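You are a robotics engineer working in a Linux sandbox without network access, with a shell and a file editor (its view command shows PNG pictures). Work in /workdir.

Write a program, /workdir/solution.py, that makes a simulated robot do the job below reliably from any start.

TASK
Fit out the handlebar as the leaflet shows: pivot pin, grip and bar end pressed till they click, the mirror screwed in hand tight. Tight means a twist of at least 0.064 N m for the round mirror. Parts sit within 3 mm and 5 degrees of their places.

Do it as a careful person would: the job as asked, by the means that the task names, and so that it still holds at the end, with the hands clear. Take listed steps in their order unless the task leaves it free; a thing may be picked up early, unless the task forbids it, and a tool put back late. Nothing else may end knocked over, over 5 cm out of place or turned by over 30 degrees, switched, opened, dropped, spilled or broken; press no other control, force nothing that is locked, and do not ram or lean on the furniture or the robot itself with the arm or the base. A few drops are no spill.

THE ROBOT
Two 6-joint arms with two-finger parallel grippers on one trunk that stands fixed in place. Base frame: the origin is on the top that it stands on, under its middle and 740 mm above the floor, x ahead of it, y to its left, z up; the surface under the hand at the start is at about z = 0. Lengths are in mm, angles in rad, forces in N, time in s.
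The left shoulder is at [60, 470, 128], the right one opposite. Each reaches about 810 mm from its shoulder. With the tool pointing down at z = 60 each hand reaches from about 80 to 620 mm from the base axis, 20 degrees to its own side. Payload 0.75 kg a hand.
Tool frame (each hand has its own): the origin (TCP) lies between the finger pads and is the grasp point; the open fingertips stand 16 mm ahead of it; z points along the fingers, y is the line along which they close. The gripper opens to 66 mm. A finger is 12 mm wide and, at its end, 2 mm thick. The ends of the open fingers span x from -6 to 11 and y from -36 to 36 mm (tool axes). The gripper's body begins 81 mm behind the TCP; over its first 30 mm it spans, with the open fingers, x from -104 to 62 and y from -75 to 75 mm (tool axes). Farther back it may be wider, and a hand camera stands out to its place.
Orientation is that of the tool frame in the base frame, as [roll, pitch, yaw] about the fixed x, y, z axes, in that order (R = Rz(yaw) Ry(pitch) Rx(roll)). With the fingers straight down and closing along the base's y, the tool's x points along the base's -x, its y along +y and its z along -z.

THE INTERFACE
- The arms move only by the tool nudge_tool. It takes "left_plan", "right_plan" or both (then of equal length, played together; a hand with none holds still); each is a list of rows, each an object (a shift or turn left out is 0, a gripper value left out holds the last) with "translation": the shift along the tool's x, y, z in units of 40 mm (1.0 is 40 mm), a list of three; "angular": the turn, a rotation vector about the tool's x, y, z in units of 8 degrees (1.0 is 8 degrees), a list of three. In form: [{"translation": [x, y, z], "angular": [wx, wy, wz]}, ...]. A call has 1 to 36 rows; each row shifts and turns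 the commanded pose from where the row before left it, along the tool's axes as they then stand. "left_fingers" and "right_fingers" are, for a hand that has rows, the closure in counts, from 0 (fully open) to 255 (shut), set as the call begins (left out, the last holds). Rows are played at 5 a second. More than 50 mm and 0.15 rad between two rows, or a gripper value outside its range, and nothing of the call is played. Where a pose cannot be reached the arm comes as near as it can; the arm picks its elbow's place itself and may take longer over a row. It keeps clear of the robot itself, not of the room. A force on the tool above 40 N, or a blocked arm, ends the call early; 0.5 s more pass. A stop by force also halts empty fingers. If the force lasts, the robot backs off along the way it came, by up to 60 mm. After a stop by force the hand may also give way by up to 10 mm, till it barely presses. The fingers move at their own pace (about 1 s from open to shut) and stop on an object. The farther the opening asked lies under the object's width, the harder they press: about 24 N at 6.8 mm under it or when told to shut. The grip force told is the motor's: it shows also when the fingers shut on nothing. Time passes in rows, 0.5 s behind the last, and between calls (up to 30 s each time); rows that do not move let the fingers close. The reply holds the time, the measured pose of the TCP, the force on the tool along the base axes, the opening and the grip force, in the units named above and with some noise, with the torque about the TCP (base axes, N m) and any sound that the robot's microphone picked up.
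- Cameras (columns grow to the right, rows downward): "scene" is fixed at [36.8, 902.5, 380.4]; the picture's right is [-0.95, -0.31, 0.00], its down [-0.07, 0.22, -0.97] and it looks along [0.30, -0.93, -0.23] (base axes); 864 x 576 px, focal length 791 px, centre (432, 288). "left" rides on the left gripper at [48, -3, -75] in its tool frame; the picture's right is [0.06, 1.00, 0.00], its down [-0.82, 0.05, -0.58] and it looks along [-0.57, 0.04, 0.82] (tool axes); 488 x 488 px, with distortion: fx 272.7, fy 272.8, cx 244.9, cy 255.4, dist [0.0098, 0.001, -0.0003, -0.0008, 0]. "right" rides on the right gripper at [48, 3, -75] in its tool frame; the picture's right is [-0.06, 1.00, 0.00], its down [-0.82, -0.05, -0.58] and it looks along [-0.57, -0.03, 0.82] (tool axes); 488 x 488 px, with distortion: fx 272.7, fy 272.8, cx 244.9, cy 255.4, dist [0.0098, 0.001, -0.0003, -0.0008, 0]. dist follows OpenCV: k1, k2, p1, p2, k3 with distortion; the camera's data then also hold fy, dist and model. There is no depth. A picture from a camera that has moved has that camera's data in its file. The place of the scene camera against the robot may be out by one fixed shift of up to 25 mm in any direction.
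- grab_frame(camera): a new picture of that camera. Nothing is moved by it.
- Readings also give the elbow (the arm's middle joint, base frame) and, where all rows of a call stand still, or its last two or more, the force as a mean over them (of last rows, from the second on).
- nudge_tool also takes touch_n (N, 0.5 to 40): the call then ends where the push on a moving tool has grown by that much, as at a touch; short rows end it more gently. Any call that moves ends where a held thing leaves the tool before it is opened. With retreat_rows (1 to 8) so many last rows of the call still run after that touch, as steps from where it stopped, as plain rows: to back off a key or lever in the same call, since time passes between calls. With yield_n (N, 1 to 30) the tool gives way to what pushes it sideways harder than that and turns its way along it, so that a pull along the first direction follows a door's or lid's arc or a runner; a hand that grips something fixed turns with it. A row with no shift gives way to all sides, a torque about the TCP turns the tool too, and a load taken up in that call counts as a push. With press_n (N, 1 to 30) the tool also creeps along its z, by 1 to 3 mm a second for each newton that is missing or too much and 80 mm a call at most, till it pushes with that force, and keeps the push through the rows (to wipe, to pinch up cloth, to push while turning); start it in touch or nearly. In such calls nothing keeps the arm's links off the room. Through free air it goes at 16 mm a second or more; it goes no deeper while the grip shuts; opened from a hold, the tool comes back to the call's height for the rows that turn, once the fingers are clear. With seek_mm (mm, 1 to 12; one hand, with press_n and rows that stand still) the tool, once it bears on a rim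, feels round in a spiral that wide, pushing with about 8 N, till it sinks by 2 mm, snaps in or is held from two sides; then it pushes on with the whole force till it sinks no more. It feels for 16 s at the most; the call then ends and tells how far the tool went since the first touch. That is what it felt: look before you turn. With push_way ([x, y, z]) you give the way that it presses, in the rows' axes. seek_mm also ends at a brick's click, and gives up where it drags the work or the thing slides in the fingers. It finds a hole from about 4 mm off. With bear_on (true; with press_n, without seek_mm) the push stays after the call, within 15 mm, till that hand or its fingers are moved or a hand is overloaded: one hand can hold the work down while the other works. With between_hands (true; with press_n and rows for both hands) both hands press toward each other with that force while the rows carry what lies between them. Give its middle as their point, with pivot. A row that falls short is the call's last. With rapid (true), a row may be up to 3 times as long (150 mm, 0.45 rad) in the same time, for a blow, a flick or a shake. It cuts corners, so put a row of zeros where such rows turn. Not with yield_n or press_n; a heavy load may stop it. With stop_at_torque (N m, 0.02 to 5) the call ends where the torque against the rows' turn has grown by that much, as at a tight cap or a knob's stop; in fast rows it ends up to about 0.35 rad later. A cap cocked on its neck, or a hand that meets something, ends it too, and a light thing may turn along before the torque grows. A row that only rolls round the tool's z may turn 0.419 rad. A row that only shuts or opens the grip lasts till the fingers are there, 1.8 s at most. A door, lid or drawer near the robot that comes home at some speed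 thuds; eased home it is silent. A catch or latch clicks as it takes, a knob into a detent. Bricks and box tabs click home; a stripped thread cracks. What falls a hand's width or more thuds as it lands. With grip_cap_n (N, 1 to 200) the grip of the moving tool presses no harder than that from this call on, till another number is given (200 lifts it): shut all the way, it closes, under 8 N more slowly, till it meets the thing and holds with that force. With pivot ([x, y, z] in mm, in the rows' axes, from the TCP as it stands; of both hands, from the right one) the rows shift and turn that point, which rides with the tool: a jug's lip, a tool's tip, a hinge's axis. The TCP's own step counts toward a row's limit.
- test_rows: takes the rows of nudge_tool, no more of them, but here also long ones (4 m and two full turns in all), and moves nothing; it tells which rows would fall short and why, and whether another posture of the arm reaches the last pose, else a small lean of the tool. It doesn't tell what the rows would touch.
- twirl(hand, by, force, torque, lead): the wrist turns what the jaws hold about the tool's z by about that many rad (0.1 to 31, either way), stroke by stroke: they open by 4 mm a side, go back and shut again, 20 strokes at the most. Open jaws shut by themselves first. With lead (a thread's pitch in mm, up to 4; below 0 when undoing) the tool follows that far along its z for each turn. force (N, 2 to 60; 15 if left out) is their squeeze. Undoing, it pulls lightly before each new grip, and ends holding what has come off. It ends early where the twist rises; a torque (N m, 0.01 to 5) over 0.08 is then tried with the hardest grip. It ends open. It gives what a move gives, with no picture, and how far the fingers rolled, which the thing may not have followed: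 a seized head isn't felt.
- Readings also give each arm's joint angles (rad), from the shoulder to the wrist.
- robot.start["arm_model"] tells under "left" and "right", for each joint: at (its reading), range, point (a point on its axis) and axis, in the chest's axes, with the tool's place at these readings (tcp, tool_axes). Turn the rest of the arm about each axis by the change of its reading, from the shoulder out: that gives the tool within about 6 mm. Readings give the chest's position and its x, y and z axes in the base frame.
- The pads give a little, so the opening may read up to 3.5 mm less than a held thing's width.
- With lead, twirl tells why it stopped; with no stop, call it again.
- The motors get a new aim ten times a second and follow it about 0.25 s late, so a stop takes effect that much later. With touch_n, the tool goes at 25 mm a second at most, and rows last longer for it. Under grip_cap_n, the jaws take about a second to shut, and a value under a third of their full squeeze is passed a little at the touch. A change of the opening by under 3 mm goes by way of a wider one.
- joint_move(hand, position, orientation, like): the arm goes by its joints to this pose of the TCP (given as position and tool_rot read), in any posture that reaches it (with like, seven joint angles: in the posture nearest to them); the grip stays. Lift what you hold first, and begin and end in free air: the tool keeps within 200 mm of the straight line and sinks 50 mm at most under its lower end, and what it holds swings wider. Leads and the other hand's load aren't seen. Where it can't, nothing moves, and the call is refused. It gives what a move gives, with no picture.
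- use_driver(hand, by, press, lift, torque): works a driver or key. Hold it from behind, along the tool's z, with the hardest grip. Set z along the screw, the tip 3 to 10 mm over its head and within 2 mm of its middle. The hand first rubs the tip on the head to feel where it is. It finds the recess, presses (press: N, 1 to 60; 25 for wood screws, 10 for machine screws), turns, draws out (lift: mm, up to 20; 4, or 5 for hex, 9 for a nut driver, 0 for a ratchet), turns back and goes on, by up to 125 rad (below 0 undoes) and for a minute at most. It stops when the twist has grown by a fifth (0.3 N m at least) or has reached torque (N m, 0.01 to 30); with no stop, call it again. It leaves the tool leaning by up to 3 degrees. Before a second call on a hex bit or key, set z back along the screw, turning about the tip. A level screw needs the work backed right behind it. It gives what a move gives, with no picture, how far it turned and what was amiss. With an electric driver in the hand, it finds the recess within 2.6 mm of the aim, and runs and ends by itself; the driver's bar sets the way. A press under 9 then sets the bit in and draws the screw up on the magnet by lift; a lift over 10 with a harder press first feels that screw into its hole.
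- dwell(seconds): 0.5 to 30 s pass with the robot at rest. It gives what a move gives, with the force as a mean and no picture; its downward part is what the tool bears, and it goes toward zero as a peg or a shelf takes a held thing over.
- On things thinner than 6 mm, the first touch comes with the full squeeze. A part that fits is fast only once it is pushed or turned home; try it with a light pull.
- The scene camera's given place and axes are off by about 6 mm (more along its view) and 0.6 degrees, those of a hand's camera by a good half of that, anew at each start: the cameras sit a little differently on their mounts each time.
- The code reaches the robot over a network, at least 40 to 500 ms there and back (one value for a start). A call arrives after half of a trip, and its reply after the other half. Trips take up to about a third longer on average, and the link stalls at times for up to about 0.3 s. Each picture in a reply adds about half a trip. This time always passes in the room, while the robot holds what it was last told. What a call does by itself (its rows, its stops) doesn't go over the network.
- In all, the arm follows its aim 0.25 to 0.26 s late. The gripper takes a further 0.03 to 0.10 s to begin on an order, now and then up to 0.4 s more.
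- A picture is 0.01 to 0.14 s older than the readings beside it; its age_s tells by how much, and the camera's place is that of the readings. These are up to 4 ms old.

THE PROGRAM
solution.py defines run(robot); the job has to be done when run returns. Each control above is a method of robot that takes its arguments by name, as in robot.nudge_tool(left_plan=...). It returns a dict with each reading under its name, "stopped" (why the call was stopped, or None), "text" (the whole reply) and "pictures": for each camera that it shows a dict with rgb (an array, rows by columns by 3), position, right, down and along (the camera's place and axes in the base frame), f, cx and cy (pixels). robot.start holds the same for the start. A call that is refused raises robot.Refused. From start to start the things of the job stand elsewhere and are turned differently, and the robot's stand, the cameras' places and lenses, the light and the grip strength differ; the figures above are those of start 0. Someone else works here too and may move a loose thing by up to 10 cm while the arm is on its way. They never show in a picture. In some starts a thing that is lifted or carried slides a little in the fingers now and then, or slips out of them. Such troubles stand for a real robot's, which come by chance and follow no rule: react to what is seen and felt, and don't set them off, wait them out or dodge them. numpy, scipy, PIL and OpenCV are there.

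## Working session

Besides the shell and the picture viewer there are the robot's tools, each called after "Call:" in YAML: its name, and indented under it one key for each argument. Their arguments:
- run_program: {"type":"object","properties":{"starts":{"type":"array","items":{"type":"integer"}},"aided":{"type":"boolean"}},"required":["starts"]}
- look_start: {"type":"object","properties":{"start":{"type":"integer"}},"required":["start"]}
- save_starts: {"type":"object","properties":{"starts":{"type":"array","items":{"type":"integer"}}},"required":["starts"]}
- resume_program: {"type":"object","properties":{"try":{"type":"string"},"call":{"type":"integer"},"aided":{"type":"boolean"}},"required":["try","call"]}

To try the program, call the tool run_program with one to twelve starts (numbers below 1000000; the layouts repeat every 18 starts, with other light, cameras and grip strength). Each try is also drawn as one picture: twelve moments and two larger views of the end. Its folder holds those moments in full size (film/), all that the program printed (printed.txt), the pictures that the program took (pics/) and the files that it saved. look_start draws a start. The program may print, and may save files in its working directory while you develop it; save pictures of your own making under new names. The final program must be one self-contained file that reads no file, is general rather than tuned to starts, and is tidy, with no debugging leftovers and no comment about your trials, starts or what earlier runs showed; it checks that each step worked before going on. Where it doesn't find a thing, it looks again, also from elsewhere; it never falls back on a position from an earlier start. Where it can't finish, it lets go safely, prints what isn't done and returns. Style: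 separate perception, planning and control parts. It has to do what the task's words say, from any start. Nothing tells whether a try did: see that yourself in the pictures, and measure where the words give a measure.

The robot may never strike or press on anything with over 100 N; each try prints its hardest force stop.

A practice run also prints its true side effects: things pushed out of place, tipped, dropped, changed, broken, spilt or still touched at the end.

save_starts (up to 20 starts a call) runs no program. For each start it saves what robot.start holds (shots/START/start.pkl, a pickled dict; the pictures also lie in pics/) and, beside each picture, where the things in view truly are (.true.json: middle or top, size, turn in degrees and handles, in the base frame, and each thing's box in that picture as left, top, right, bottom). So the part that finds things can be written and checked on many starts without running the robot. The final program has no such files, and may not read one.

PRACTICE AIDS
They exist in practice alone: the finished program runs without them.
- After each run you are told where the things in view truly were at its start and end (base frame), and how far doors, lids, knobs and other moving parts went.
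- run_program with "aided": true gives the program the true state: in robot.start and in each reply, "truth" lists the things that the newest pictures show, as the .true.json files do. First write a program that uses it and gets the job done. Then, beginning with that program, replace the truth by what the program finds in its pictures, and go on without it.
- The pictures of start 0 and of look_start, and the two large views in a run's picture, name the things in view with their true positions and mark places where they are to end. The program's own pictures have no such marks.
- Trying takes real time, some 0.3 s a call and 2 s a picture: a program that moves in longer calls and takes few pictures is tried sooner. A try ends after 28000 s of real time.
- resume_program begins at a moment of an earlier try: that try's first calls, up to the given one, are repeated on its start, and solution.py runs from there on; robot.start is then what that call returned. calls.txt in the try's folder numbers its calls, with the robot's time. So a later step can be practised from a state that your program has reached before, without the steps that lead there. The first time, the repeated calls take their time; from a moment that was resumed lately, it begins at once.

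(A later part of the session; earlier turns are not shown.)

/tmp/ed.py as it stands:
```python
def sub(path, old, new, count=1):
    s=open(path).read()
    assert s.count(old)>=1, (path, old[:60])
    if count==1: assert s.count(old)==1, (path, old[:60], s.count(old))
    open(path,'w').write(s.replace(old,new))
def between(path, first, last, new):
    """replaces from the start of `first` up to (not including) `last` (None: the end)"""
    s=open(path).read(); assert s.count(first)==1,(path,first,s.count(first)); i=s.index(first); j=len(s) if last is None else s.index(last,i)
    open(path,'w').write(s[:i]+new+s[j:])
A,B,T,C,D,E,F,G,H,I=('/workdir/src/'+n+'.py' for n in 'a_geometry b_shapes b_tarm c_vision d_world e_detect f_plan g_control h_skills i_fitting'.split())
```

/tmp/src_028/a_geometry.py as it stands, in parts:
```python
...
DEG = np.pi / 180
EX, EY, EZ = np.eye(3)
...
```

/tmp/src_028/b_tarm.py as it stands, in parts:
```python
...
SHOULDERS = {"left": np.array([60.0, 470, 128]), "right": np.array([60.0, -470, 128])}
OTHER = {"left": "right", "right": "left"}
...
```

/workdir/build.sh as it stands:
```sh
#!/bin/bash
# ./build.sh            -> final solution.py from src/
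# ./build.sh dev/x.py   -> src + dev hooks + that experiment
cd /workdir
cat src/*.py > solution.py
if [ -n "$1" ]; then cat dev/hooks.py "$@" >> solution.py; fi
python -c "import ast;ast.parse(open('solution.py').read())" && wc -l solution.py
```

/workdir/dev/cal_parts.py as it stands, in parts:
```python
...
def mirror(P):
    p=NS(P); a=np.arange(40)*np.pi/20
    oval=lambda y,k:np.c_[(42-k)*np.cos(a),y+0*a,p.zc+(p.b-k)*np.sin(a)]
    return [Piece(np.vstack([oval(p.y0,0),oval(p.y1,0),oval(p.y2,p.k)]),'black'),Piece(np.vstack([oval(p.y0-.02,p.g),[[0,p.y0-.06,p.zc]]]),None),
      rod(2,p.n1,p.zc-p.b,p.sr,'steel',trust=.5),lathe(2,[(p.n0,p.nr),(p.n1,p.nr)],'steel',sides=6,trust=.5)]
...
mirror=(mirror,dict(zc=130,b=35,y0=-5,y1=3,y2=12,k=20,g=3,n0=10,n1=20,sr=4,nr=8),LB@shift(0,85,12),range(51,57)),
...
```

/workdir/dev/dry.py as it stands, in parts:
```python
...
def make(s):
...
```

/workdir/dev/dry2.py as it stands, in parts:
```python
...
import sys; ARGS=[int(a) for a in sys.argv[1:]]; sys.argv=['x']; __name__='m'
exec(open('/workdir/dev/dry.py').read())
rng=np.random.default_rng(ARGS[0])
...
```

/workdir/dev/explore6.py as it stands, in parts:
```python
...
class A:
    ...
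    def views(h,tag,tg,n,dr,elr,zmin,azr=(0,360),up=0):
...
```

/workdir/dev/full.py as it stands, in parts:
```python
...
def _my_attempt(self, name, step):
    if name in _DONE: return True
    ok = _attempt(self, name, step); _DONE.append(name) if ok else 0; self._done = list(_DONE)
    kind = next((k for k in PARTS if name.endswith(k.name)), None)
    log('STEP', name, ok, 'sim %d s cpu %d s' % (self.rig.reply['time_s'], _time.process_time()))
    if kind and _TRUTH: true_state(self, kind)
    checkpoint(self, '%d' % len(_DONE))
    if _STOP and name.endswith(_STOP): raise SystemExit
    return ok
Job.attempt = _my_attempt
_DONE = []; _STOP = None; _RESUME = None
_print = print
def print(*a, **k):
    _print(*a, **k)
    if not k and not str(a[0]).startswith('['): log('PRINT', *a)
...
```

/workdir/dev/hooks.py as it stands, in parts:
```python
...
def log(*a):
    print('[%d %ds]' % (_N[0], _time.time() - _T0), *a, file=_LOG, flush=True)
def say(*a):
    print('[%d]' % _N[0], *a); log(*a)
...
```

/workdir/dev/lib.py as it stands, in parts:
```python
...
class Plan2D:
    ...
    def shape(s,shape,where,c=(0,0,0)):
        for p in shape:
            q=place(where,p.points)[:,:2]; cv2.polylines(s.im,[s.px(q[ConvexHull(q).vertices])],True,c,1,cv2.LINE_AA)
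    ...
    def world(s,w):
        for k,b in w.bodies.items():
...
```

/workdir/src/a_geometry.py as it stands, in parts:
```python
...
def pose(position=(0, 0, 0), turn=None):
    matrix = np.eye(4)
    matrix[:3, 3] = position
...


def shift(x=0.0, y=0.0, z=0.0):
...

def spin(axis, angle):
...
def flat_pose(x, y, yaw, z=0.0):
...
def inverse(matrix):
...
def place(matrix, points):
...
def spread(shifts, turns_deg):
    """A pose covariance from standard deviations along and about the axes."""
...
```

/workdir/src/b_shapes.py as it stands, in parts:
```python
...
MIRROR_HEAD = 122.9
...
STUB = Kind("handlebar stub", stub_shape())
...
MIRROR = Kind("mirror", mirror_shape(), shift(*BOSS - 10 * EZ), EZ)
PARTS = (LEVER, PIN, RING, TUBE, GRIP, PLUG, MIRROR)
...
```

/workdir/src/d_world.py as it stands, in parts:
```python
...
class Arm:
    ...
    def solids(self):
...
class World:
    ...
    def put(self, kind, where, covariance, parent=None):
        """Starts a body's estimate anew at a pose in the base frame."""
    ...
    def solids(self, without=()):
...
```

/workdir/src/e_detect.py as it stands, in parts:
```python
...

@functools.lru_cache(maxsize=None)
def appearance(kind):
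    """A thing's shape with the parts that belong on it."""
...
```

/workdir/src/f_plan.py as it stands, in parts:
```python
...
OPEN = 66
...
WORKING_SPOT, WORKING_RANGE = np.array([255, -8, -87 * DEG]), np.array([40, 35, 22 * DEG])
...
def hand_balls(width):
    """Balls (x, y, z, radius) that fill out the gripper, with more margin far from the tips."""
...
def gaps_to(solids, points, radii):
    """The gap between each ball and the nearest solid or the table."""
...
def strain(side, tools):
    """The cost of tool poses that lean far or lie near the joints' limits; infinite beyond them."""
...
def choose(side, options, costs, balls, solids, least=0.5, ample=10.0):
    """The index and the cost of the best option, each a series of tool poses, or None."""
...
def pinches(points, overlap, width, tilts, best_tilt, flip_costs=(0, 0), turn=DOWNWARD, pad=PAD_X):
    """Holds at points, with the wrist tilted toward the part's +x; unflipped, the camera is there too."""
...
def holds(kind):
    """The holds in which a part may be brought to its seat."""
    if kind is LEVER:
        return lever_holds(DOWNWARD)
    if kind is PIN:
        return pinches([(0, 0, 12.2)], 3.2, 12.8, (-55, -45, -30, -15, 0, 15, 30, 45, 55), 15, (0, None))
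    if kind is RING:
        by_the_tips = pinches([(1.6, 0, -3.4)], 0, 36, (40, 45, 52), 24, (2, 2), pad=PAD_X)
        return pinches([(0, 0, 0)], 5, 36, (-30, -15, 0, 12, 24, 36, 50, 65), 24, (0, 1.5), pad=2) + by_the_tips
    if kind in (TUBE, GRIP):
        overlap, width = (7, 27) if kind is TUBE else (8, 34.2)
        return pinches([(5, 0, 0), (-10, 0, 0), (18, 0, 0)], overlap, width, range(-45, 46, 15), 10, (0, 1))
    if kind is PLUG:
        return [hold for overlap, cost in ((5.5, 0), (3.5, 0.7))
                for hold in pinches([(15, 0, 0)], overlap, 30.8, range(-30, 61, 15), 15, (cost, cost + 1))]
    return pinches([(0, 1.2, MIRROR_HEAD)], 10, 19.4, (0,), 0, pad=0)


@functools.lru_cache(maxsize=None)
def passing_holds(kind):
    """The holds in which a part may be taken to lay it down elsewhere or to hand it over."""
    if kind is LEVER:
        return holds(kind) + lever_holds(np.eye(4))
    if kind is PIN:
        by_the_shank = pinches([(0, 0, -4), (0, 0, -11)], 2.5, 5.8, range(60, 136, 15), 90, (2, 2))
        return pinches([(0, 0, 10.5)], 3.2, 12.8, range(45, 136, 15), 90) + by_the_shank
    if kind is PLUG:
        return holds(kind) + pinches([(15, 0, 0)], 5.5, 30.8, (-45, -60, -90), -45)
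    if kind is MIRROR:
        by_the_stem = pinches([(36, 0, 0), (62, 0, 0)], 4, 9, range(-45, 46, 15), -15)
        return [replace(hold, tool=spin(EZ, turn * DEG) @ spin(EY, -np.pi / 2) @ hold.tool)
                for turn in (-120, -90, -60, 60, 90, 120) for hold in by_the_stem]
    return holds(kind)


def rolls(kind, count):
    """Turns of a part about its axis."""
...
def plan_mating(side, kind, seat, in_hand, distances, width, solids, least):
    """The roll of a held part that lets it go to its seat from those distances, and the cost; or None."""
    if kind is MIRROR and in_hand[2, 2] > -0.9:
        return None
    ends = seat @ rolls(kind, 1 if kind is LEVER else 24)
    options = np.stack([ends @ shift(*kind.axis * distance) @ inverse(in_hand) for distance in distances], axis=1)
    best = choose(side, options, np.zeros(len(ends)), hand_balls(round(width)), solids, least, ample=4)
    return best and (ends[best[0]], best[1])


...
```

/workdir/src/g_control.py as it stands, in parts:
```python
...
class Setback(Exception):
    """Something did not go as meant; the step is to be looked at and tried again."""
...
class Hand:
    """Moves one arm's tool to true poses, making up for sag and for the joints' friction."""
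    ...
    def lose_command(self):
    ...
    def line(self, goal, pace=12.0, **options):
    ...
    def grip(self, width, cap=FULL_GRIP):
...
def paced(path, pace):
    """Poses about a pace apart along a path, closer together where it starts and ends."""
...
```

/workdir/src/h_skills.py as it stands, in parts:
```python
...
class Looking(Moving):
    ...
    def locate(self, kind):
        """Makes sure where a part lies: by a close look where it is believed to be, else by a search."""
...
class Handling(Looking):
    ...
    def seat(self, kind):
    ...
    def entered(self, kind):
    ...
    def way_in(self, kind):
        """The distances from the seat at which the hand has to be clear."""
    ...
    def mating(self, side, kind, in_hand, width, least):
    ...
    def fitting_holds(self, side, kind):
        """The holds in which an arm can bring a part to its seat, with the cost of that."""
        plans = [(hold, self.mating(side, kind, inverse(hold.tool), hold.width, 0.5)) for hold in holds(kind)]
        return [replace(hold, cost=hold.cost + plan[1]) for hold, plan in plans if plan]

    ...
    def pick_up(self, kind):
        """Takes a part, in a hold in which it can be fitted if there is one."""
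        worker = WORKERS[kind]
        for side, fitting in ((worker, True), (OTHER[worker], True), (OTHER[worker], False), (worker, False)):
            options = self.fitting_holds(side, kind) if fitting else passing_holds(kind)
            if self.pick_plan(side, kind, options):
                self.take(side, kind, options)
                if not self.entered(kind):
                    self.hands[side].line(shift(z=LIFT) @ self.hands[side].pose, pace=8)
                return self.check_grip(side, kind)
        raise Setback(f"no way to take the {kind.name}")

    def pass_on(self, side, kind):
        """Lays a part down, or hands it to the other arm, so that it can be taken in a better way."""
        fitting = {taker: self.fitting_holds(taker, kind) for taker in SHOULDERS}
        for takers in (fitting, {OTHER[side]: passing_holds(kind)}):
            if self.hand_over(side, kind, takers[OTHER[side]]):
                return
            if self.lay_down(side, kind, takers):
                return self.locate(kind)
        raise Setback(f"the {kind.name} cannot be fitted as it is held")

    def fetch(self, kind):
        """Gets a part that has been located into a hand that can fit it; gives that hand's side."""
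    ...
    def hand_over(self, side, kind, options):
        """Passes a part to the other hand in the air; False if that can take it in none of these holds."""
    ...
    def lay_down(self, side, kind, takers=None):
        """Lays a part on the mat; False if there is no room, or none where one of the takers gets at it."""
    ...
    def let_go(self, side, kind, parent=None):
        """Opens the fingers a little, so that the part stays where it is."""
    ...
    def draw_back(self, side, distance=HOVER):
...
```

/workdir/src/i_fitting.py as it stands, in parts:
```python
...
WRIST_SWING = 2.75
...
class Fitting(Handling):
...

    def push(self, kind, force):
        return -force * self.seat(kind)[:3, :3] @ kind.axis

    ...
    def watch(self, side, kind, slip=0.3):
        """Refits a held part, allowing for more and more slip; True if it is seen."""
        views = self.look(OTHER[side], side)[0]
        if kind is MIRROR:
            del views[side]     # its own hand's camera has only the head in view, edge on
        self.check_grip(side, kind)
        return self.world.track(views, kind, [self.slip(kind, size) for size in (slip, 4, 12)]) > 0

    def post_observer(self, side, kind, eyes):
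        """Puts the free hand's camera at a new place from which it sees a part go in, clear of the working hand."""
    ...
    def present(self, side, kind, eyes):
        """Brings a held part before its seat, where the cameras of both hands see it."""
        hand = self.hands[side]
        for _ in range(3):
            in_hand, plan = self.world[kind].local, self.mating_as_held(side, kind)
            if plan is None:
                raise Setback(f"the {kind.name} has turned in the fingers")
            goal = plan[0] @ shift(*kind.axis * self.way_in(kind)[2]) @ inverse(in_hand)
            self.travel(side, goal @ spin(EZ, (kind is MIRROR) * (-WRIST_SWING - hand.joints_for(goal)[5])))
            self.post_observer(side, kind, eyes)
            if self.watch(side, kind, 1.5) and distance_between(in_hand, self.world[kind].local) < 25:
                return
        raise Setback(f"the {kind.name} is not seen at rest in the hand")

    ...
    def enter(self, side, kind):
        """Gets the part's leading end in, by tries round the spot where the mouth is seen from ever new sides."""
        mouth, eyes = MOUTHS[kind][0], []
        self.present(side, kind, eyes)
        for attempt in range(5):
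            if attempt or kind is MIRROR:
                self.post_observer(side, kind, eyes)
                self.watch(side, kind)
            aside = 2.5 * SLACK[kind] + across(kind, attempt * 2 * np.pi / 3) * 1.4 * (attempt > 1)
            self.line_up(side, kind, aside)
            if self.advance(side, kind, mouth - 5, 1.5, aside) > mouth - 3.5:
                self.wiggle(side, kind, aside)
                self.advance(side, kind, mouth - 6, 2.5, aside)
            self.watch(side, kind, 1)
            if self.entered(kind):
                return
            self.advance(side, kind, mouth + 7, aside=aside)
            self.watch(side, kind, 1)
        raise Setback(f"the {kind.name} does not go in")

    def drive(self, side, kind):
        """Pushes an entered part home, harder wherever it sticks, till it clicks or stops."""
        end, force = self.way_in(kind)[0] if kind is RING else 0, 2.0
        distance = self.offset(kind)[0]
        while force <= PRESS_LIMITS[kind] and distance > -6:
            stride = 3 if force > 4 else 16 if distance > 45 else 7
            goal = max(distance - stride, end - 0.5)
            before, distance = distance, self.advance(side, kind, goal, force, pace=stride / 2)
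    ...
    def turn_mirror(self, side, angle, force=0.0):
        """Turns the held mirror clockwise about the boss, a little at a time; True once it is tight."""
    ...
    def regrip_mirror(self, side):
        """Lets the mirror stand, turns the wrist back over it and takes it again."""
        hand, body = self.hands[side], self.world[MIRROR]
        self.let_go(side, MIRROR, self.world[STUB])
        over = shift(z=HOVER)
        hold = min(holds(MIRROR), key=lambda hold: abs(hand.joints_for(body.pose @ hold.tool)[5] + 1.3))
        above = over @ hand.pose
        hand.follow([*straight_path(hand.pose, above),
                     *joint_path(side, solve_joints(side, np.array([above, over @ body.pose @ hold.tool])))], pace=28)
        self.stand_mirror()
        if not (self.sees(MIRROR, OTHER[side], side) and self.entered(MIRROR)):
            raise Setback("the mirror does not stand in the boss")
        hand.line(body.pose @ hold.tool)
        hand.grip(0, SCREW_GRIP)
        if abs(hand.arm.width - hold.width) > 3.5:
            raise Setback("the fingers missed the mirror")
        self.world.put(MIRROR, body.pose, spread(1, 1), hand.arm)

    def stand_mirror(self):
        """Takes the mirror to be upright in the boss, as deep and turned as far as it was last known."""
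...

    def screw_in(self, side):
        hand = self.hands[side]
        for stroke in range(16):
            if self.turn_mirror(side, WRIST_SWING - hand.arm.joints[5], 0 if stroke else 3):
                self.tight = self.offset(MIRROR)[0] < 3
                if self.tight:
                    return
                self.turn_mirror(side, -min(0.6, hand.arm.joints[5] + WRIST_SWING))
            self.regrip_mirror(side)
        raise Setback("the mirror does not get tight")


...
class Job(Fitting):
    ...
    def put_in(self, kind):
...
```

```bash
cd /workdir; export OMP_NUM_THREADS=1; sed -i 's/if not rest.steady and (kind is not PIN or r==0): continue/if not rest.steady and kind in (TUBE,GRIP) or kind is PIN and r==0: continue/' dev/dry2.py; (timeout 500 python dev/dry2.py 1 8 1 2 5 > /tmp/a.txt 2>&1 &  timeout 500 python dev/dry2.py 2 10 6 0 > /tmp/b.txt 2>&1; wait); cat /tmp/a.txt /tmp/b.txt | cut -c1-230
```

```text
8 pivot pin rest 1 at [435. -14.] z 0 yaw 161 ok 11s pin[l x-12 lean 30 cost 6.1 open 22
4 pivot pin rest 2 at [398. 108.] z 0 yaw 18 ok 30s pin[r x-2 lean 45 cost 3.1 open 31 HAND_OVER=False(2s) LAY_DOWN=True(7s) pin[l x-4 lean 32 cost 7.1 open 22
7 pivot pin rest 1 at [211.  41.] z 14 yaw 90 ok 39s pin[r x-11 lean 22 cost 3.8 open 22
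7 pivot pin rest 1 at [444. 362.] z 8.7 yaw 81 ok 13s pin[l x-8 lean 29 cost 3.6 open 31
8 pivot pin rest 1 at [233.  -6.] z 14 yaw 169 ok 13s pin[l x-12 lean 29 cost 5.5 open 22
7 pivot pin rest 1 at [185. 207.] z 0 yaw 100 ok 6s pin[l x-12 lean 29 cost 6.2 open 31
6 pivot pin rest 1 at [425. -62.] z 0 yaw 10 ok 21s pin[r x-13 lean 6 cost 0.1 open 31 HAND_OVER=False(1s) LAY_DOWN=True(5s) pin[r x-6 lean 39 cost 2.7 open 31
15 pivot pin rest 1 at [169. 215.] z 0 yaw 127 ok 6s pin[l x-12 lean 29 cost 6.3 open 31
3 thrust ring rest 2 at [376.  12.] z 0 yaw 115 ok 7s ring[r x0 lean 23 cost 0.4 open 54
9 thrust ring rest 0 at [386.  -8.] z 0 yaw 109 ok 8s ring[r x10 lean 45 cost 4.5 open 54
12 thrust ring rest 1 at [ 174. -313.] z 8.7 yaw 130 ok 11s ring[r x0 lean 16 cost 0.3 open 54
3 thrust ring rest 2 at [292. -46.] z 14 yaw -177 ok 14s ring[r x-5 lean 55 cost 4.4 open 54
15 thrust ring rest 2 at [ 366. -304.] z 8.7 yaw -78 FAIL no way to take the thrust ring 12s 
11 thrust ring rest 2 at [327.  69.] z 0 yaw 62 ok 20s ring[l x7 lean 26 cost 1.4 open 45 HAND_OVER=False(1s) LAY_DOWN=True(3s) ring[r x15 lean 50 cost 4.3 open 54
7 thrust ring rest 1 at [ 398. -327.] z 8.7 yaw 58 ok 15s ring[r x-5 lean 29 cost 4.6 open 54
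16 thrust ring rest 0 at [381. -17.] z 0 yaw 119 ok 10s ring[r x10 lean 45 cost 4.5 open 54
4 bar end rest 0 at [398.   4.] z 0 yaw -45 ok 8s end[r x14 lean 16 cost 0.2 open 49
1 bar end rest 1 at [357.  -2.] z 0 yaw -37 ok 11s end[r x7 lean 60 cost 4.4 open 49
5 bar end rest 1 at [ 229. -114.] z 14 yaw -142 ok 11s end[r x7 lean 60 cost 3.0 open 49
0 bar end rest 1 at [449. -32.] z 0 yaw -87 ok 10s end[r x7 lean 60 cost 4.2 open 49
5 bar end rest 0 at [ 227. -271.] z 8.7 yaw 71 ok 7s end[r x12 lean 10 cost 0.8 open 40
13 bar end rest 0 at [ 263. -114.] z 14 yaw 59 ok 19s end[r x7 lean 31 cost 2.8 open 49
10 bar end rest 1 at [285. -89.] z 14 yaw -140 ok 12s end[r x7 lean 60 cost 2.9 open 49
6 bar end rest 0 at [235. -65.] z 14 yaw -67 ok 23s end[r x22 lean 61 cost 4.8 open 49
15 mirror rest 0 at [190. 370.] z 8.7 yaw -147 ok 45s mirror[l x-0 lean 0 cost 0.1 open 27 HAND_OVER=False(4s) LAY_DOWN=False(1s) mirror[r x-0 lean 73 cost 2.7 open 27 HAND_OVER=True(8s) mirror[l x0 lean 69 cost 1.6 open 37 HAND_O
6 mirror rest 1 at [399. -78.] z 0 yaw -160 ok 29s mirror[r x-0 lean 30 cost 0.5 open 27 mirror[l x0 lean 63 cost 1.4 open 37 HAND_OVER=True(8s)
10 mirror rest 1 at [284. 175.] z 0 yaw 48 ok 38s mirror[l x6 lean 30 cost 2.1 open 18 HAND_OVER=False(5s) LAY_DOWN=False(1s) mirror[r x6 lean 65 cost 2.1 open 27 HAND_OVER=True(7s) mirror[l x0 lean 40 cost 0.5 open 37 HAND_OVER=T
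7 mirror rest 1 at [342. 180.] z 8.7 yaw 126 FAIL the mirror is not got into a fit hold 39s mirror[l x-0 lean 15 cost 0.1 open 27 HAND_OVER=False(3s) LAY_DOWN=False(1s) mirror[r x-5 lean 44 cost 2.8 open 27 HAND_OVER=True(4s) HAND
3 mirror rest 1 at [352.  51.] z 0 yaw 141 ok 12s mirror[r x-6 lean 33 cost 3.4 open 18 mirror[l x0 lean 48 cost 0.8 open 37 HAND_OVER=True(3s)
7 mirror rest 1 at [315. 181.] z 0 yaw 69 ok 18s mirror[l x-0 lean 0 cost 0.1 open 27 HAND_OVER=False(2s) LAY_DOWN=False(1s) mirror[r x-0 lean 73 cost 2.7 open 27 HAND_OVER=True(3s) mirror[l x0 lean 69 cost 1.6 open 37 HAND_OVER=T
11 mirror rest 0 at [416. 186.] z 0 yaw 170 ok 32s mirror[r x-0 lean 30 cost 2.5 open 27 HAND_OVER=False(2s) LAY_DOWN=False(1s) mirror[l x-6 lean 33 cost 0.5 open 27 HAND_OVER=True(4s) HAND_OVER=False(3s) LAY_DOWN=False(1s) mirror
14 mirror rest 1 at [380.  88.] z 8.7 yaw -165 ok 39s mirror[l x-0 lean 15 cost 0.1 open 27 HAND_OVER=False(2s) LAY_DOWN=False(1s) mirror[r x5 lean 39 cost 2.6 open 27 HAND_OVER=True(5s) HAND_OVER=False(3s) LAY_DOWN=False(1s) mirr
14 mirror rest 0 at [235. -23.] z 14 yaw -127 FAIL no way to take the mirror 4s 
17 mirror rest 0 at [402. 196.] z 0 yaw 171 FAIL the mirror is not got into a fit hold 34s mirror[r x-0 lean 30 cost 5.2 open 27 HAND_OVER=False(2s) LAY_DOWN=False(1s) mirror[l x-0 lean 32 cost 0.5 open 27 HAND_OVER=True(4s) HAND_
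6 brake lever rest 1 at [503. -99.] z 0 yaw 138 ok 16s lever[l x98 lean 23 cost 0.7 open 26 HAND_OVER=False(1s) LAY_DOWN=True(2s) lever[l x124 lean 18 cost 0.9 open 26
11 brake lever rest 0 at [334.  87.] z 0 yaw -87 ok 7s lever[l x74 lean 0 cost 0.4 open 26
3 brake lever rest 0 at [166. 262.] z 8.7 yaw -50 ok 9s lever[l x66 lean 0 cost 0.0 open 26
16 brake lever rest 1 at [121.  86.] z 0 yaw 32 ok 8s lever[l x64 lean 17 cost 0.4 open 26
12 brake lever rest 1 at [348. 404.] z 8.7 yaw -93 ok 8s lever[l x59 lean 33 cost 1.4 open 26
11 brake lever rest 2 at [334. 150.] z 0 yaw 166 ok 12s lever[l x122 lean 9 cost 0.6 open 26 lever[r x65 lean 79 cost 3.1 open 26 HAND_OVER=True(4s)
2 brake lever rest 2 at [221. 188.] z 14 yaw -74 FAIL no way to take the brake lever 6s 
15 brake lever rest 1 at [365. -31.] z 0 yaw 6 ok 5s lever[l x59 lean 33 cost 2.2 open 26
14 brake lever rest 2 at [278. 269.] z 8.7 yaw 85 ok 11s lever[l x120 lean 0 cost 0.5 open 26 lever[r x65 lean 88 cost 3.6 open 26 HAND_OVER=True(4s)
7 brake lever rest 2 at [ 443. -148.] z 0 yaw 104 ok 14s lever[r x66 lean 0 cost 0.0 open 26 lever[l x95 lean 83 cost 3.6 open 26 HAND_OVER=True(3s)
```

```bash
cat /tmp/bash_jobs.1000/9a6491b99b91/stdout | cut -c1-150 | tail -40
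```

```text
8 pivot pin rest 1 at [435. -14.] z 0 yaw 161 ok 11s pin[l x-12 lean 30 cost 6.1 open 22
4 pivot pin rest 2 at [398. 108.] z 0 yaw 18 ok 30s pin[r x-2 lean 45 cost 3.1 open 31 HAND_OVER=False(2s) LAY_DOWN=True(7s) pin[l x-4 lean 32 cost 7.
7 pivot pin rest 1 at [211.  41.] z 14 yaw 90 ok 39s pin[r x-11 lean 22 cost 3.8 open 22
7 pivot pin rest 1 at [444. 362.] z 8.7 yaw 81 ok 13s pin[l x-8 lean 29 cost 3.6 open 31
8 pivot pin rest 1 at [233.  -6.] z 14 yaw 169 ok 13s pin[l x-12 lean 29 cost 5.5 open 22
7 pivot pin rest 1 at [185. 207.] z 0 yaw 100 ok 6s pin[l x-12 lean 29 cost 6.2 open 31
6 pivot pin rest 1 at [425. -62.] z 0 yaw 10 ok 21s pin[r x-13 lean 6 cost 0.1 open 31 HAND_OVER=False(1s) LAY_DOWN=True(5s) pin[r x-6 lean 39 cost 2.

     slide->[256.  -5. -85.] lever[l x66 lean 0 cost 0.0 open 26 fit lean 0 obs 236 el 40 az -76] pin[l x3 lean 0 cost 0.2 open 31 fit lean 0 obs 205 
START 8 The handlebar is fitted out.
     slide->[236. -15. -77.] lever[l x66 lean 0 cost 0.0 open 26 fit lean 0 obs 237 el 16 az -47] pin[l x-1 lean 0 cost 0.2 open 31 fit lean 0 obs 209
15 mirror rest 0 at [190. 370.] z 8.7 yaw -147 ok 45s mirror[l x-0 lean 0 cost 0.1 open 27 HAND_OVER=False(4s) LAY_DOWN=False(1s) mirror[r x-0 lean 73
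6 mirror rest 1 at [399. -78.] z 0 yaw -160 ok 29s mirror[r x-0 lean 30 cost 0.5 open 27 mirror[l x0 lean 63 cost 1.4 open 37 HAND_OVER=True(8s)
10 mirror rest 1 at [284. 175.] z 0 yaw 48 ok 38s mirror[l x6 lean 30 cost 2.1 open 18 HAND_OVER=False(5s) LAY_DOWN=False(1s) mirror[r x6 lean 65 cost

     slide->[255.  -8. -87.] lever[l x66 lean 0 cost 0.0 open 26 fit lean 0 obs 236 el 40 az -74] pin[l x1 lean 0 cost 0.2 open 31 fit lean 0 obs 205 
```

```bash
cd /workdir; export OMP_NUM_THREADS=1; grep -v "call " runs/028_start48/log.txt | grep "mirror" | grep "^\[[0-9 s]*\] \(adv\|watched\|turned\)" | cut -c1-190 | head -14; cat > /tmp/t1.py <<'EOF'
import sys; sys.argv=['x']; __name__='m'
exec(open('/workdir/dev/dry.py').read())
job=make(3); w=job.world; w.put(STUB,flat_pose(*WORKING_SPOT),spread(1,1))
for k in PARTS[:6]: w.put(k,job.seat(k),spread(1,1),w[STUB])
aloft=shift(z=1000); balls=hand_balls(27)
for x in (30,40):
  for tilt in (0,15,25,35,45,55):
    for i,h in enumerate(pinches([(x,0,0)],4,9,(tilt,),0)):
        tool=spin(EZ,np.pi/2)@spin(EY,-np.pi/2)@h.tool
        g=gaps_to([(MIRROR.shape[:1],aloft)],place(aloft@tool,balls[:,:3]),balls[:,3]).min()
        r=[job.mating(s,MIRROR,inverse(tool),9,.5) for s in SHOULDERS] if 0 else None
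        out=[]
        for s in SHOULDERS:
            ends=job.seat(MIRROR)@rolls(MIRROR,24); op=np.stack([ends@shift(z=d)@inverse(tool) for d in job.way_in(MIRROR)],1)
            b=choose(s,op,np.zeros(24),hand_balls(17),w.solids([MIRROR]),.5,4); out.append(b and (int(b[0]),round(b[1],1),int(np.isfinite(strain(s,op).max(1)).sum())))
        print(x,tilt,'flip',i,'gap to head %.0f'%g,out)
EOF
python /tmp/t1.py
```

```text
[594 2195s] watched True mirror d 31.1 aside [-0.4  2.9  0. ] ang [ 1.  -0.8  0. ] F [ 1.  0. -1.] w 19.5
[599 2225s] watched True mirror d 31.4 aside [-2.5  3.   0. ] ang [0.9 0.5 0. ] F [ 1.  1. -2.] w 19.5
[603 2235s] watched True mirror d 16.4 aside [0.4 0.1 0. ] ang [-0.2  0.4  0. ] F [-0.  0. -2.] w 19.5
[611 2259s] watched True mirror d 10.3 aside [-0.5 -0.4  0. ] ang [-0.1 -0.   0. ] F [ 1.  1. -1.] w 19.5
[612 2264s] adv to 5.0 f 2 mirror d 5.4 aside [-0.1 -0.   0. ] ang [-0.1 -0.   0. ] F [8. 6. 1.] w 19.5
[615 2272s] watched True mirror d 5.0 aside [-0.3 -0.9  0. ] ang [-0.6  0.1  0. ] F [7. 6. 1.] w 19.5
[622 2315s] turned [5.5 3. ] False tz [-0.13 -0.11  0.  ] mirror d 3.6 aside [0.6 0.7 0. ] ang [ 0.1 -0.1  0. ] F [ 9.  6. -3.] w 19.5
[634 2363s] turned [3.15 0.  ] False tz [ 0.19  0.19 -0.01] mirror d 3.6 aside [-0.6  0.2  0. ] ang [-0.   0.1  0. ] F [-6. -3. -0.] w 19.7
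[646 2409s] turned [3.15 0.  ] False tz [-0.1  -0.11  0.  ] mirror d 3.0 aside [0.3 0.3 0. ] ang [0.1 0.1 0. ] F [1. 2. 1.] w 19.7
[658 2454s] turned [3.15 0.  ] False tz [0.1  0.08 0.03] mirror d 2.7 aside [-0.6  0.5  0. ] ang [0.  0.2 0. ] F [-4. -3. -0.] w 19.7
[670 2501s] turned [3.15 0.  ] False tz [-0.3  -0.06 -0.01] mirror d 2.1 aside [-0.7  0.6  0. ] ang [0.2 0.4 0. ] F [-6. -3. -7.] w 19.7
[682 2548s] turned [3.15 0.  ] False tz [-0.11  0.08  0.02] mirror d 1.8 aside [-1.3 -0.3  0. ] ang [-0.2  0.5  0. ] F [-10.  -5.  -0.] w 19.7
[701 2626s] turned [3.15 0.  ] False tz [0.1  0.24 0.03] mirror d 1.0 aside [ 0.4 -0.1  0. ] ang [-0.1 -0.   0. ] F [11.  7.  1.] w 19.7
[712 2663s] turned [3.15 0.  ] True tz [-0.14 -0.07  0.33] mirror d 0.7 aside [-0.4 -0.8  0. ] ang [-0.2  0.1  0. ] F [-3. -2. -9.] w 20.0
30 0 flip 0 gap to head 40 [None, None]
30 0 flip 1 gap to head 38 [None, None]
30 15 flip 0 gap to head 35 [(21, np.float64(2.1), 12), (9, np.float64(2.6), 9)]
30 15 flip 1 gap to head 30 [(9, np.float64(2.0), 12), (21, np.float64(2.5), 9)]
30 25 flip 0 gap to head 29 [(20, np.float64(1.5), 12), (15, np.float64(1.5), 9)]
30 25 flip 1 gap to head 23 [(8, np.float64(1.5), 12), (3, np.float64(1.5), 9)]
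30 35 flip 0 gap to head 22 [(19, np.float64(1.1), 12), (15, np.float64(1.1), 5)]
30 35 flip 1 gap to head 15 [(7, np.float64(1.1), 10), (3, np.float64(1.1), 5)]
30 45 flip 0 gap to head 6 [(5, np.float64(0.7), 11), (12, np.float64(0.7), 9)]
30 45 flip 1 gap to head -2 [(17, np.float64(0.7), 12), (0, np.float64(0.7), 9)]
30 55 flip 0 gap to head -12 [(2, np.float64(0.4), 16), (11, np.float64(0.4), 9)]
30 55 flip 1 gap to head -13 [(14, np.float64(0.4), 16), (23, np.float64(0.4), 9)]
40 0 flip 0 gap to head 32 [(21, np.float64(3.4), 10), None]
40 0 flip 1 gap to head 29 [(9, np.float64(2.9), 10), (21, np.float64(4.4), 8)]
40 15 flip 0 gap to head 26 [(20, np.float64(2.0), 12), (9, np.float64(2.5), 9)]
40 15 flip 1 gap to head 22 [(8, np.float64(2.0), 12), (3, np.float64(2.0), 9)]
40 25 flip 0 gap to head 21 [(20, np.float64(1.5), 12), (15, np.float64(1.5), 9)]
40 25 flip 1 gap to head 16 [(8, np.float64(1.5), 12), (3, np.float64(1.5), 9)]
40 35 flip 0 gap to head 15 [(19, np.float64(1.2), 10), (15, np.float64(1.1), 5)]
40 35 flip 1 gap to head 9 [(15, np.float64(1.2), 10), (3, np.float64(1.1), 5)]
40 45 flip 0 gap to head 6 [(3, np.float64(0.7), 13), (12, np.float64(0.7), 8)]
40 45 flip 1 gap to head 4 [(15, np.float64(0.7), 13), (0, np.float64(0.7), 8)]
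40 55 flip 0 gap to head -12 [(2, np.float64(0.4), 14), (11, np.float64(0.4), 9)]
40 55 flip 1 gap to head -3 [(14, np.float64(0.4), 14), (23, np.float64(0.4), 9)]
```

```bash
cd /workdir; cat > /tmp/e6.py <<'EOF'
exec(open('/tmp/ed.py').read())
sub(F,'''@functools.lru_cache(maxsize=None)
def holds(kind):''','''def head_holds():
    """The holds in which the wrist can turn the mirror."""
    return pinches([(0, 1.2, MIRROR_HEAD)], 10, 19.4, (0,), 0, pad=0)


def stem_holds(heights, tilts, best_tilt):
    """Holds on the mirror's stem, from before or behind the head, with the wrist tilted toward that."""
    return [replace(hold, tool=spin(EZ, turn * DEG) @ spin(EY, -np.pi / 2) @ hold.tool)
            for turn in (-115, -90, -65, 65, 90, 115)
            for hold in pinches([(height, 0, 0) for height in heights], 4, 9, tilts, best_tilt, (3, 3))]


@functools.lru_cache(maxsize=None)
def holds(kind):''')
sub(F,'''    return pinches([(0, 1.2, MIRROR_HEAD)], 10, 19.4, (0,), 0, pad=0)


@functools.lru_cache(maxsize=None)
def passing''','''    return head_holds() + stem_holds([43], (5, 15, 25, 35), 25)


@functools.lru_cache(maxsize=None)
def passing''')
between(F,'''        by_the_stem = pinches([(36''','''    return holds(kind)


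def rolls''','''        return stem_holds([58, 43, 30], range(-45, 16, 15), 0)
''')
sub(F,'''    if kind is MIRROR and in_hand[2, 2] > -0.9:
        return None
''','')
sub(H,'''        plans = [(hold, self.mating(side, kind, inverse(hold.tool), hold.width, 0.5)) for hold in holds(kind)]
''','''        options = head_holds() if kind is MIRROR and self.entered(kind) else holds(kind)
        plans = [(hold, self.mating(side, kind, inverse(hold.tool), hold.width, 0.5)) for hold in options]
''')
sub(H,'''            if self.hand_over(side, kind, takers[OTHER[side]]):
                return
            if self.lay_down(side, kind, takers):
                return self.locate(kind)
''','''            if self.lay_down(side, kind, takers):
                return self.locate(kind)
            if self.hand_over(side, kind, takers[OTHER[side]]):
                return
''')
sub(I,'''    def push(self, kind, force):''','''    def by_head(self, kind):
        """Whether a held part is the mirror, held so that the wrist can turn it."""
        return kind is MIRROR and self.world[kind].local[2, 2] < -0.9

    def push(self, kind, force):''')
sub(I,'''        if kind is MIRROR:
            del views[side]''','''        if self.by_head(kind):
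            del views[side]''')
sub(I,'''        if kind is MIRROR:
            stroke +=''','''        if self.by_head(kind):
            stroke +=''')
sub(I,'spin(EZ, (kind is MIRROR) * (-WRIST_SWING','spin(EZ, self.by_head(kind) * (-WRIST_SWING')
sub(I,'hold = min(holds(MIRROR), key','hold = min(head_holds(), key')
between(I,'    def screw_in','''                self.tight = self.offset''','''    def screw_in(self, side):
        """Turns the mirror stroke by stroke, with a light push till the thread has surely caught."""
        hand, turned = self.hands[side], 0.0
        for _ in range(16):
            stroke = WRIST_SWING - hand.arm.joints[5]
            push, turned = 3 * (turned < 5), turned + stroke
            if self.turn_mirror(side, stroke, push):
''')
sub(I,'''        if not self.entered(kind):
            self.rig.clicked = self.tight = False
            self.enter(side, kind)
        if kind is MIRROR:
            self.screw_in(side)
''','''        if self.entered(kind):
            self.post_observer(side, kind, [])
        else:
            self.rig.clicked = self.tight = False
            self.enter(side, kind)
        if self.by_head(kind):
            self.screw_in(side)
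        elif kind is MIRROR:    # held by the stem, it is left standing in the boss and taken by the head
            self.let_go(side, kind, self.world[STUB])
            self.draw_back(side)
            self.stand_mirror()
            return self.put_in(kind)
''')
EOF
python /tmp/e6.py; export OMP_NUM_THREADS=1; (timeout 540 python dev/dry2.py 3 14 6 > /tmp/c.txt 2>&1 &  timeout 540 python dev/dry2.py 2 14 6 > /tmp/d.txt 2>&1; wait); cat /tmp/c.txt /tmp/d.txt | cut -c1-250
```

```text
14 mirror rest 0 at [265. 210.] z 8.7 yaw 30 ok 20s mirror[l x5 lean 35 cost 5.6 open 18 mirror[l x0 lean 0 cost 0.2 open 37
0 mirror rest 1 at [189. 197.] z 8.7 yaw 86 ok 21s mirror[l x4 lean 35 cost 7.3 open 18 mirror[l x0 lean 0 cost 0.2 open 37
13 mirror rest 1 at [150. 248.] z 8.7 yaw 71 ok 22s mirror[l x-0 lean 15 cost 3.5 open 27 mirror[l x0 lean 0 cost 0.2 open 37
15 mirror rest 0 at [ 65. 341.] z 0 yaw -73 FAIL no way to take the mirror 6s 
2 mirror rest 0 at [ 95. 182.] z 0 yaw -45 ok 16s mirror[l x-0 lean 35 cost 4.7 open 27 mirror[l x0 lean 0 cost 0.2 open 37
13 mirror rest 0 at [291. 252.] z 8.7 yaw 57 ok 19s mirror[l x-0 lean 15 cost 5.1 open 27 mirror[l x0 lean 0 cost 0.2 open 37
12 mirror rest 0 at [486. 122.] z 0 yaw 93 ok 18s mirror[l x-0 lean 35 cost 4.6 open 27 mirror[l x0 lean 0 cost 0.2 open 37
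12 mirror rest 0 at [125. 240.] z 8.7 yaw -38 ok 17s mirror[l x-0 lean 35 cost 4.8 open 27 mirror[l x0 lean 0 cost 0.2 open 37
15 mirror rest 0 at [445. -37.] z 0 yaw 22 ok 19s mirror[l x-0 lean 25 cost 4.7 open 27 mirror[l x0 lean 0 cost 0.2 open 37
7 mirror rest 1 at [416. 199.] z 8.7 yaw -160 ok 18s mirror[l x-0 lean 25 cost 4.7 open 27 mirror[l x0 lean 0 cost 0.2 open 37
9 mirror rest 0 at [285. 330.] z 8.7 yaw -161 ok 13s mirror[l x-0 lean 35 cost 4.5 open 27 mirror[l x0 lean 0 cost 0.2 open 37
3 mirror rest 1 at [309.  67.] z 14 yaw -7 FAIL no way to take the mirror 5s 
3 mirror rest 1 at [393.  12.] z 0 yaw -173 ok 15s mirror[l x-0 lean 35 cost 4.7 open 27 mirror[l x0 lean 0 cost 0.2 open 37
9 mirror rest 1 at [214. 121.] z 14 yaw 26 FAIL no way to take the mirror 8s 
15 mirror rest 0 at [190. 370.] z 8.7 yaw -147 ok 22s mirror[l x-0 lean 35 cost 4.5 open 27 mirror[l x0 lean 0 cost 0.2 open 37
6 mirror rest 1 at [399. -78.] z 0 yaw -160 ok 19s mirror[l x-4 lean 35 cost 7.3 open 18 mirror[l x0 lean 0 cost 0.3 open 37
10 mirror rest 1 at [284. 175.] z 0 yaw 48 ok 20s mirror[l x4 lean 35 cost 7.2 open 18 mirror[l x0 lean 0 cost 0.2 open 37
7 mirror rest 1 at [342. 180.] z 8.7 yaw 126 ok 18s mirror[l x-0 lean 35 cost 4.6 open 27 mirror[l x0 lean 0 cost 0.2 open 37
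3 mirror rest 1 at [352.  51.] z 0 yaw 141 ok 18s mirror[l x-0 lean 35 cost 4.6 open 27 mirror[l x0 lean 0 cost 0.2 open 37
7 mirror rest 1 at [315. 181.] z 0 yaw 69 ok 17s mirror[l x-0 lean 25 cost 4.7 open 27 mirror[l x0 lean 0 cost 0.2 open 37
11 mirror rest 0 at [416. 186.] z 0 yaw 170 ok 17s mirror[l x-0 lean 25 cost 4.7 open 27 mirror[l x0 lean 0 cost 0.2 open 37
14 mirror rest 1 at [380.  88.] z 8.7 yaw -165 ok 20s mirror[l x-0 lean 25 cost 4.7 open 27 mirror[l x0 lean 0 cost 0.2 open 37
14 mirror rest 0 at [235. -23.] z 14 yaw -127 FAIL no way to take the mirror 8s 
17 mirror rest 0 at [402. 196.] z 0 yaw 171 ok 16s mirror[l x-0 lean 25 cost 4.7 open 27 mirror[l x0 lean 0 cost 0.2 open 37
6 mirror rest 1 at [ 380. -126.] z 0 yaw 138 ok 13s mirror[l x4 lean 35 cost 7.5 open 18 mirror[l x0 lean 0 cost 0.2 open 37
11 mirror rest 1 at [337.  94.] z 0 yaw 18 ok 14s mirror[l x5 lean 25 cost 7.5 open 18 mirror[l x0 lean 0 cost 0.2 open 37
10 mirror rest 1 at [ 377. -114.] z 0 yaw 168 ok 20s mirror[r x-0 lean 5 cost 8.3 open 27 mirror[l x0 lean 0 cost 0.3 open 37
2 mirror rest 0 at [528. 240.] z 8.7 yaw 86 ok 18s mirror[l x-0 lean 25 cost 4.7 open 27 mirror[l x0 lean 0 cost 0.2 open 37
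```

```bash
cd /workdir; python - <<'EOF'
exec(open('/tmp/ed.py').read())
sub('/workdir/dev/full.py',"    if name in _DONE: return True\n","    if name in _DONE or _ONLY and name.startswith(('fit', 'check')) and not any(name == 'fit the ' + k.name for k in _ONLY): return True\n")
sub('/workdir/dev/full.py',"_DONE = []; _STOP","_ONLY = None; _DONE = []; _STOP")
EOF
cat > dev/drops.py <<'EOF'

# dev only: lets go of some parts on the way, once each, to practise the recovery
_PLAN = {}
_travel = Hand.travel
def _my_travel(self, path):
    w = self.rig.world
    if not _PLAN:
        seed = int(abs(self.rig.robot.start['right_position'][0] * 1e3 + self.rig.robot.start['left_position'][1] * 77 + int(self.rig.robot.start['pictures']['left']['rgb'].sum())))
        r = np.random.default_rng(seed)
        _PLAN.update({k: None for k in PARTS}); pool = _ONLY or PARTS
        for i in r.permutation(len(pool))[:_DROPS]: _PLAN[pool[i]] = r.choice([0, 0, 0, r.uniform(.05, _FAR)]), r.normal(size=3) * (_ASIDE, _ASIDE, 0)
        log('DROP PLAN', {k.name: v for k, v in _PLAN.items()})
    for k in PARTS:
        if w[k].parent is self.arm and _PLAN[k] is not None:
            (share, aside), _PLAN[k] = _PLAN[k], None
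            if share: p = paced([self.pose, *path], 10); _travel(self, p[:int(share * len(p)) + 1])
            else: self.line(shift(*aside) @ self.pose)
            say('DROP', k.name, 'share %.2f at' % share, w[k].pose[:3, 3].round())
            self.grip(min(self.arm.width + 14, OPEN))
            if k is MIRROR: self.line(self.pose @ shift(z=-15))
            self.grip(0); self.lose_command()
            raise Setback('let go on purpose')
    _travel(self, path)
Hand.travel = _my_travel
_DROPS = 3; _FAR = .4; _ASIDE = 4
EOF
echo "_ONLY = [MIRROR]" > /tmp/opt.py; ./build.sh dev/full.py dev/drops.py /tmp/opt.py
```

```text
2921 solution.py
```

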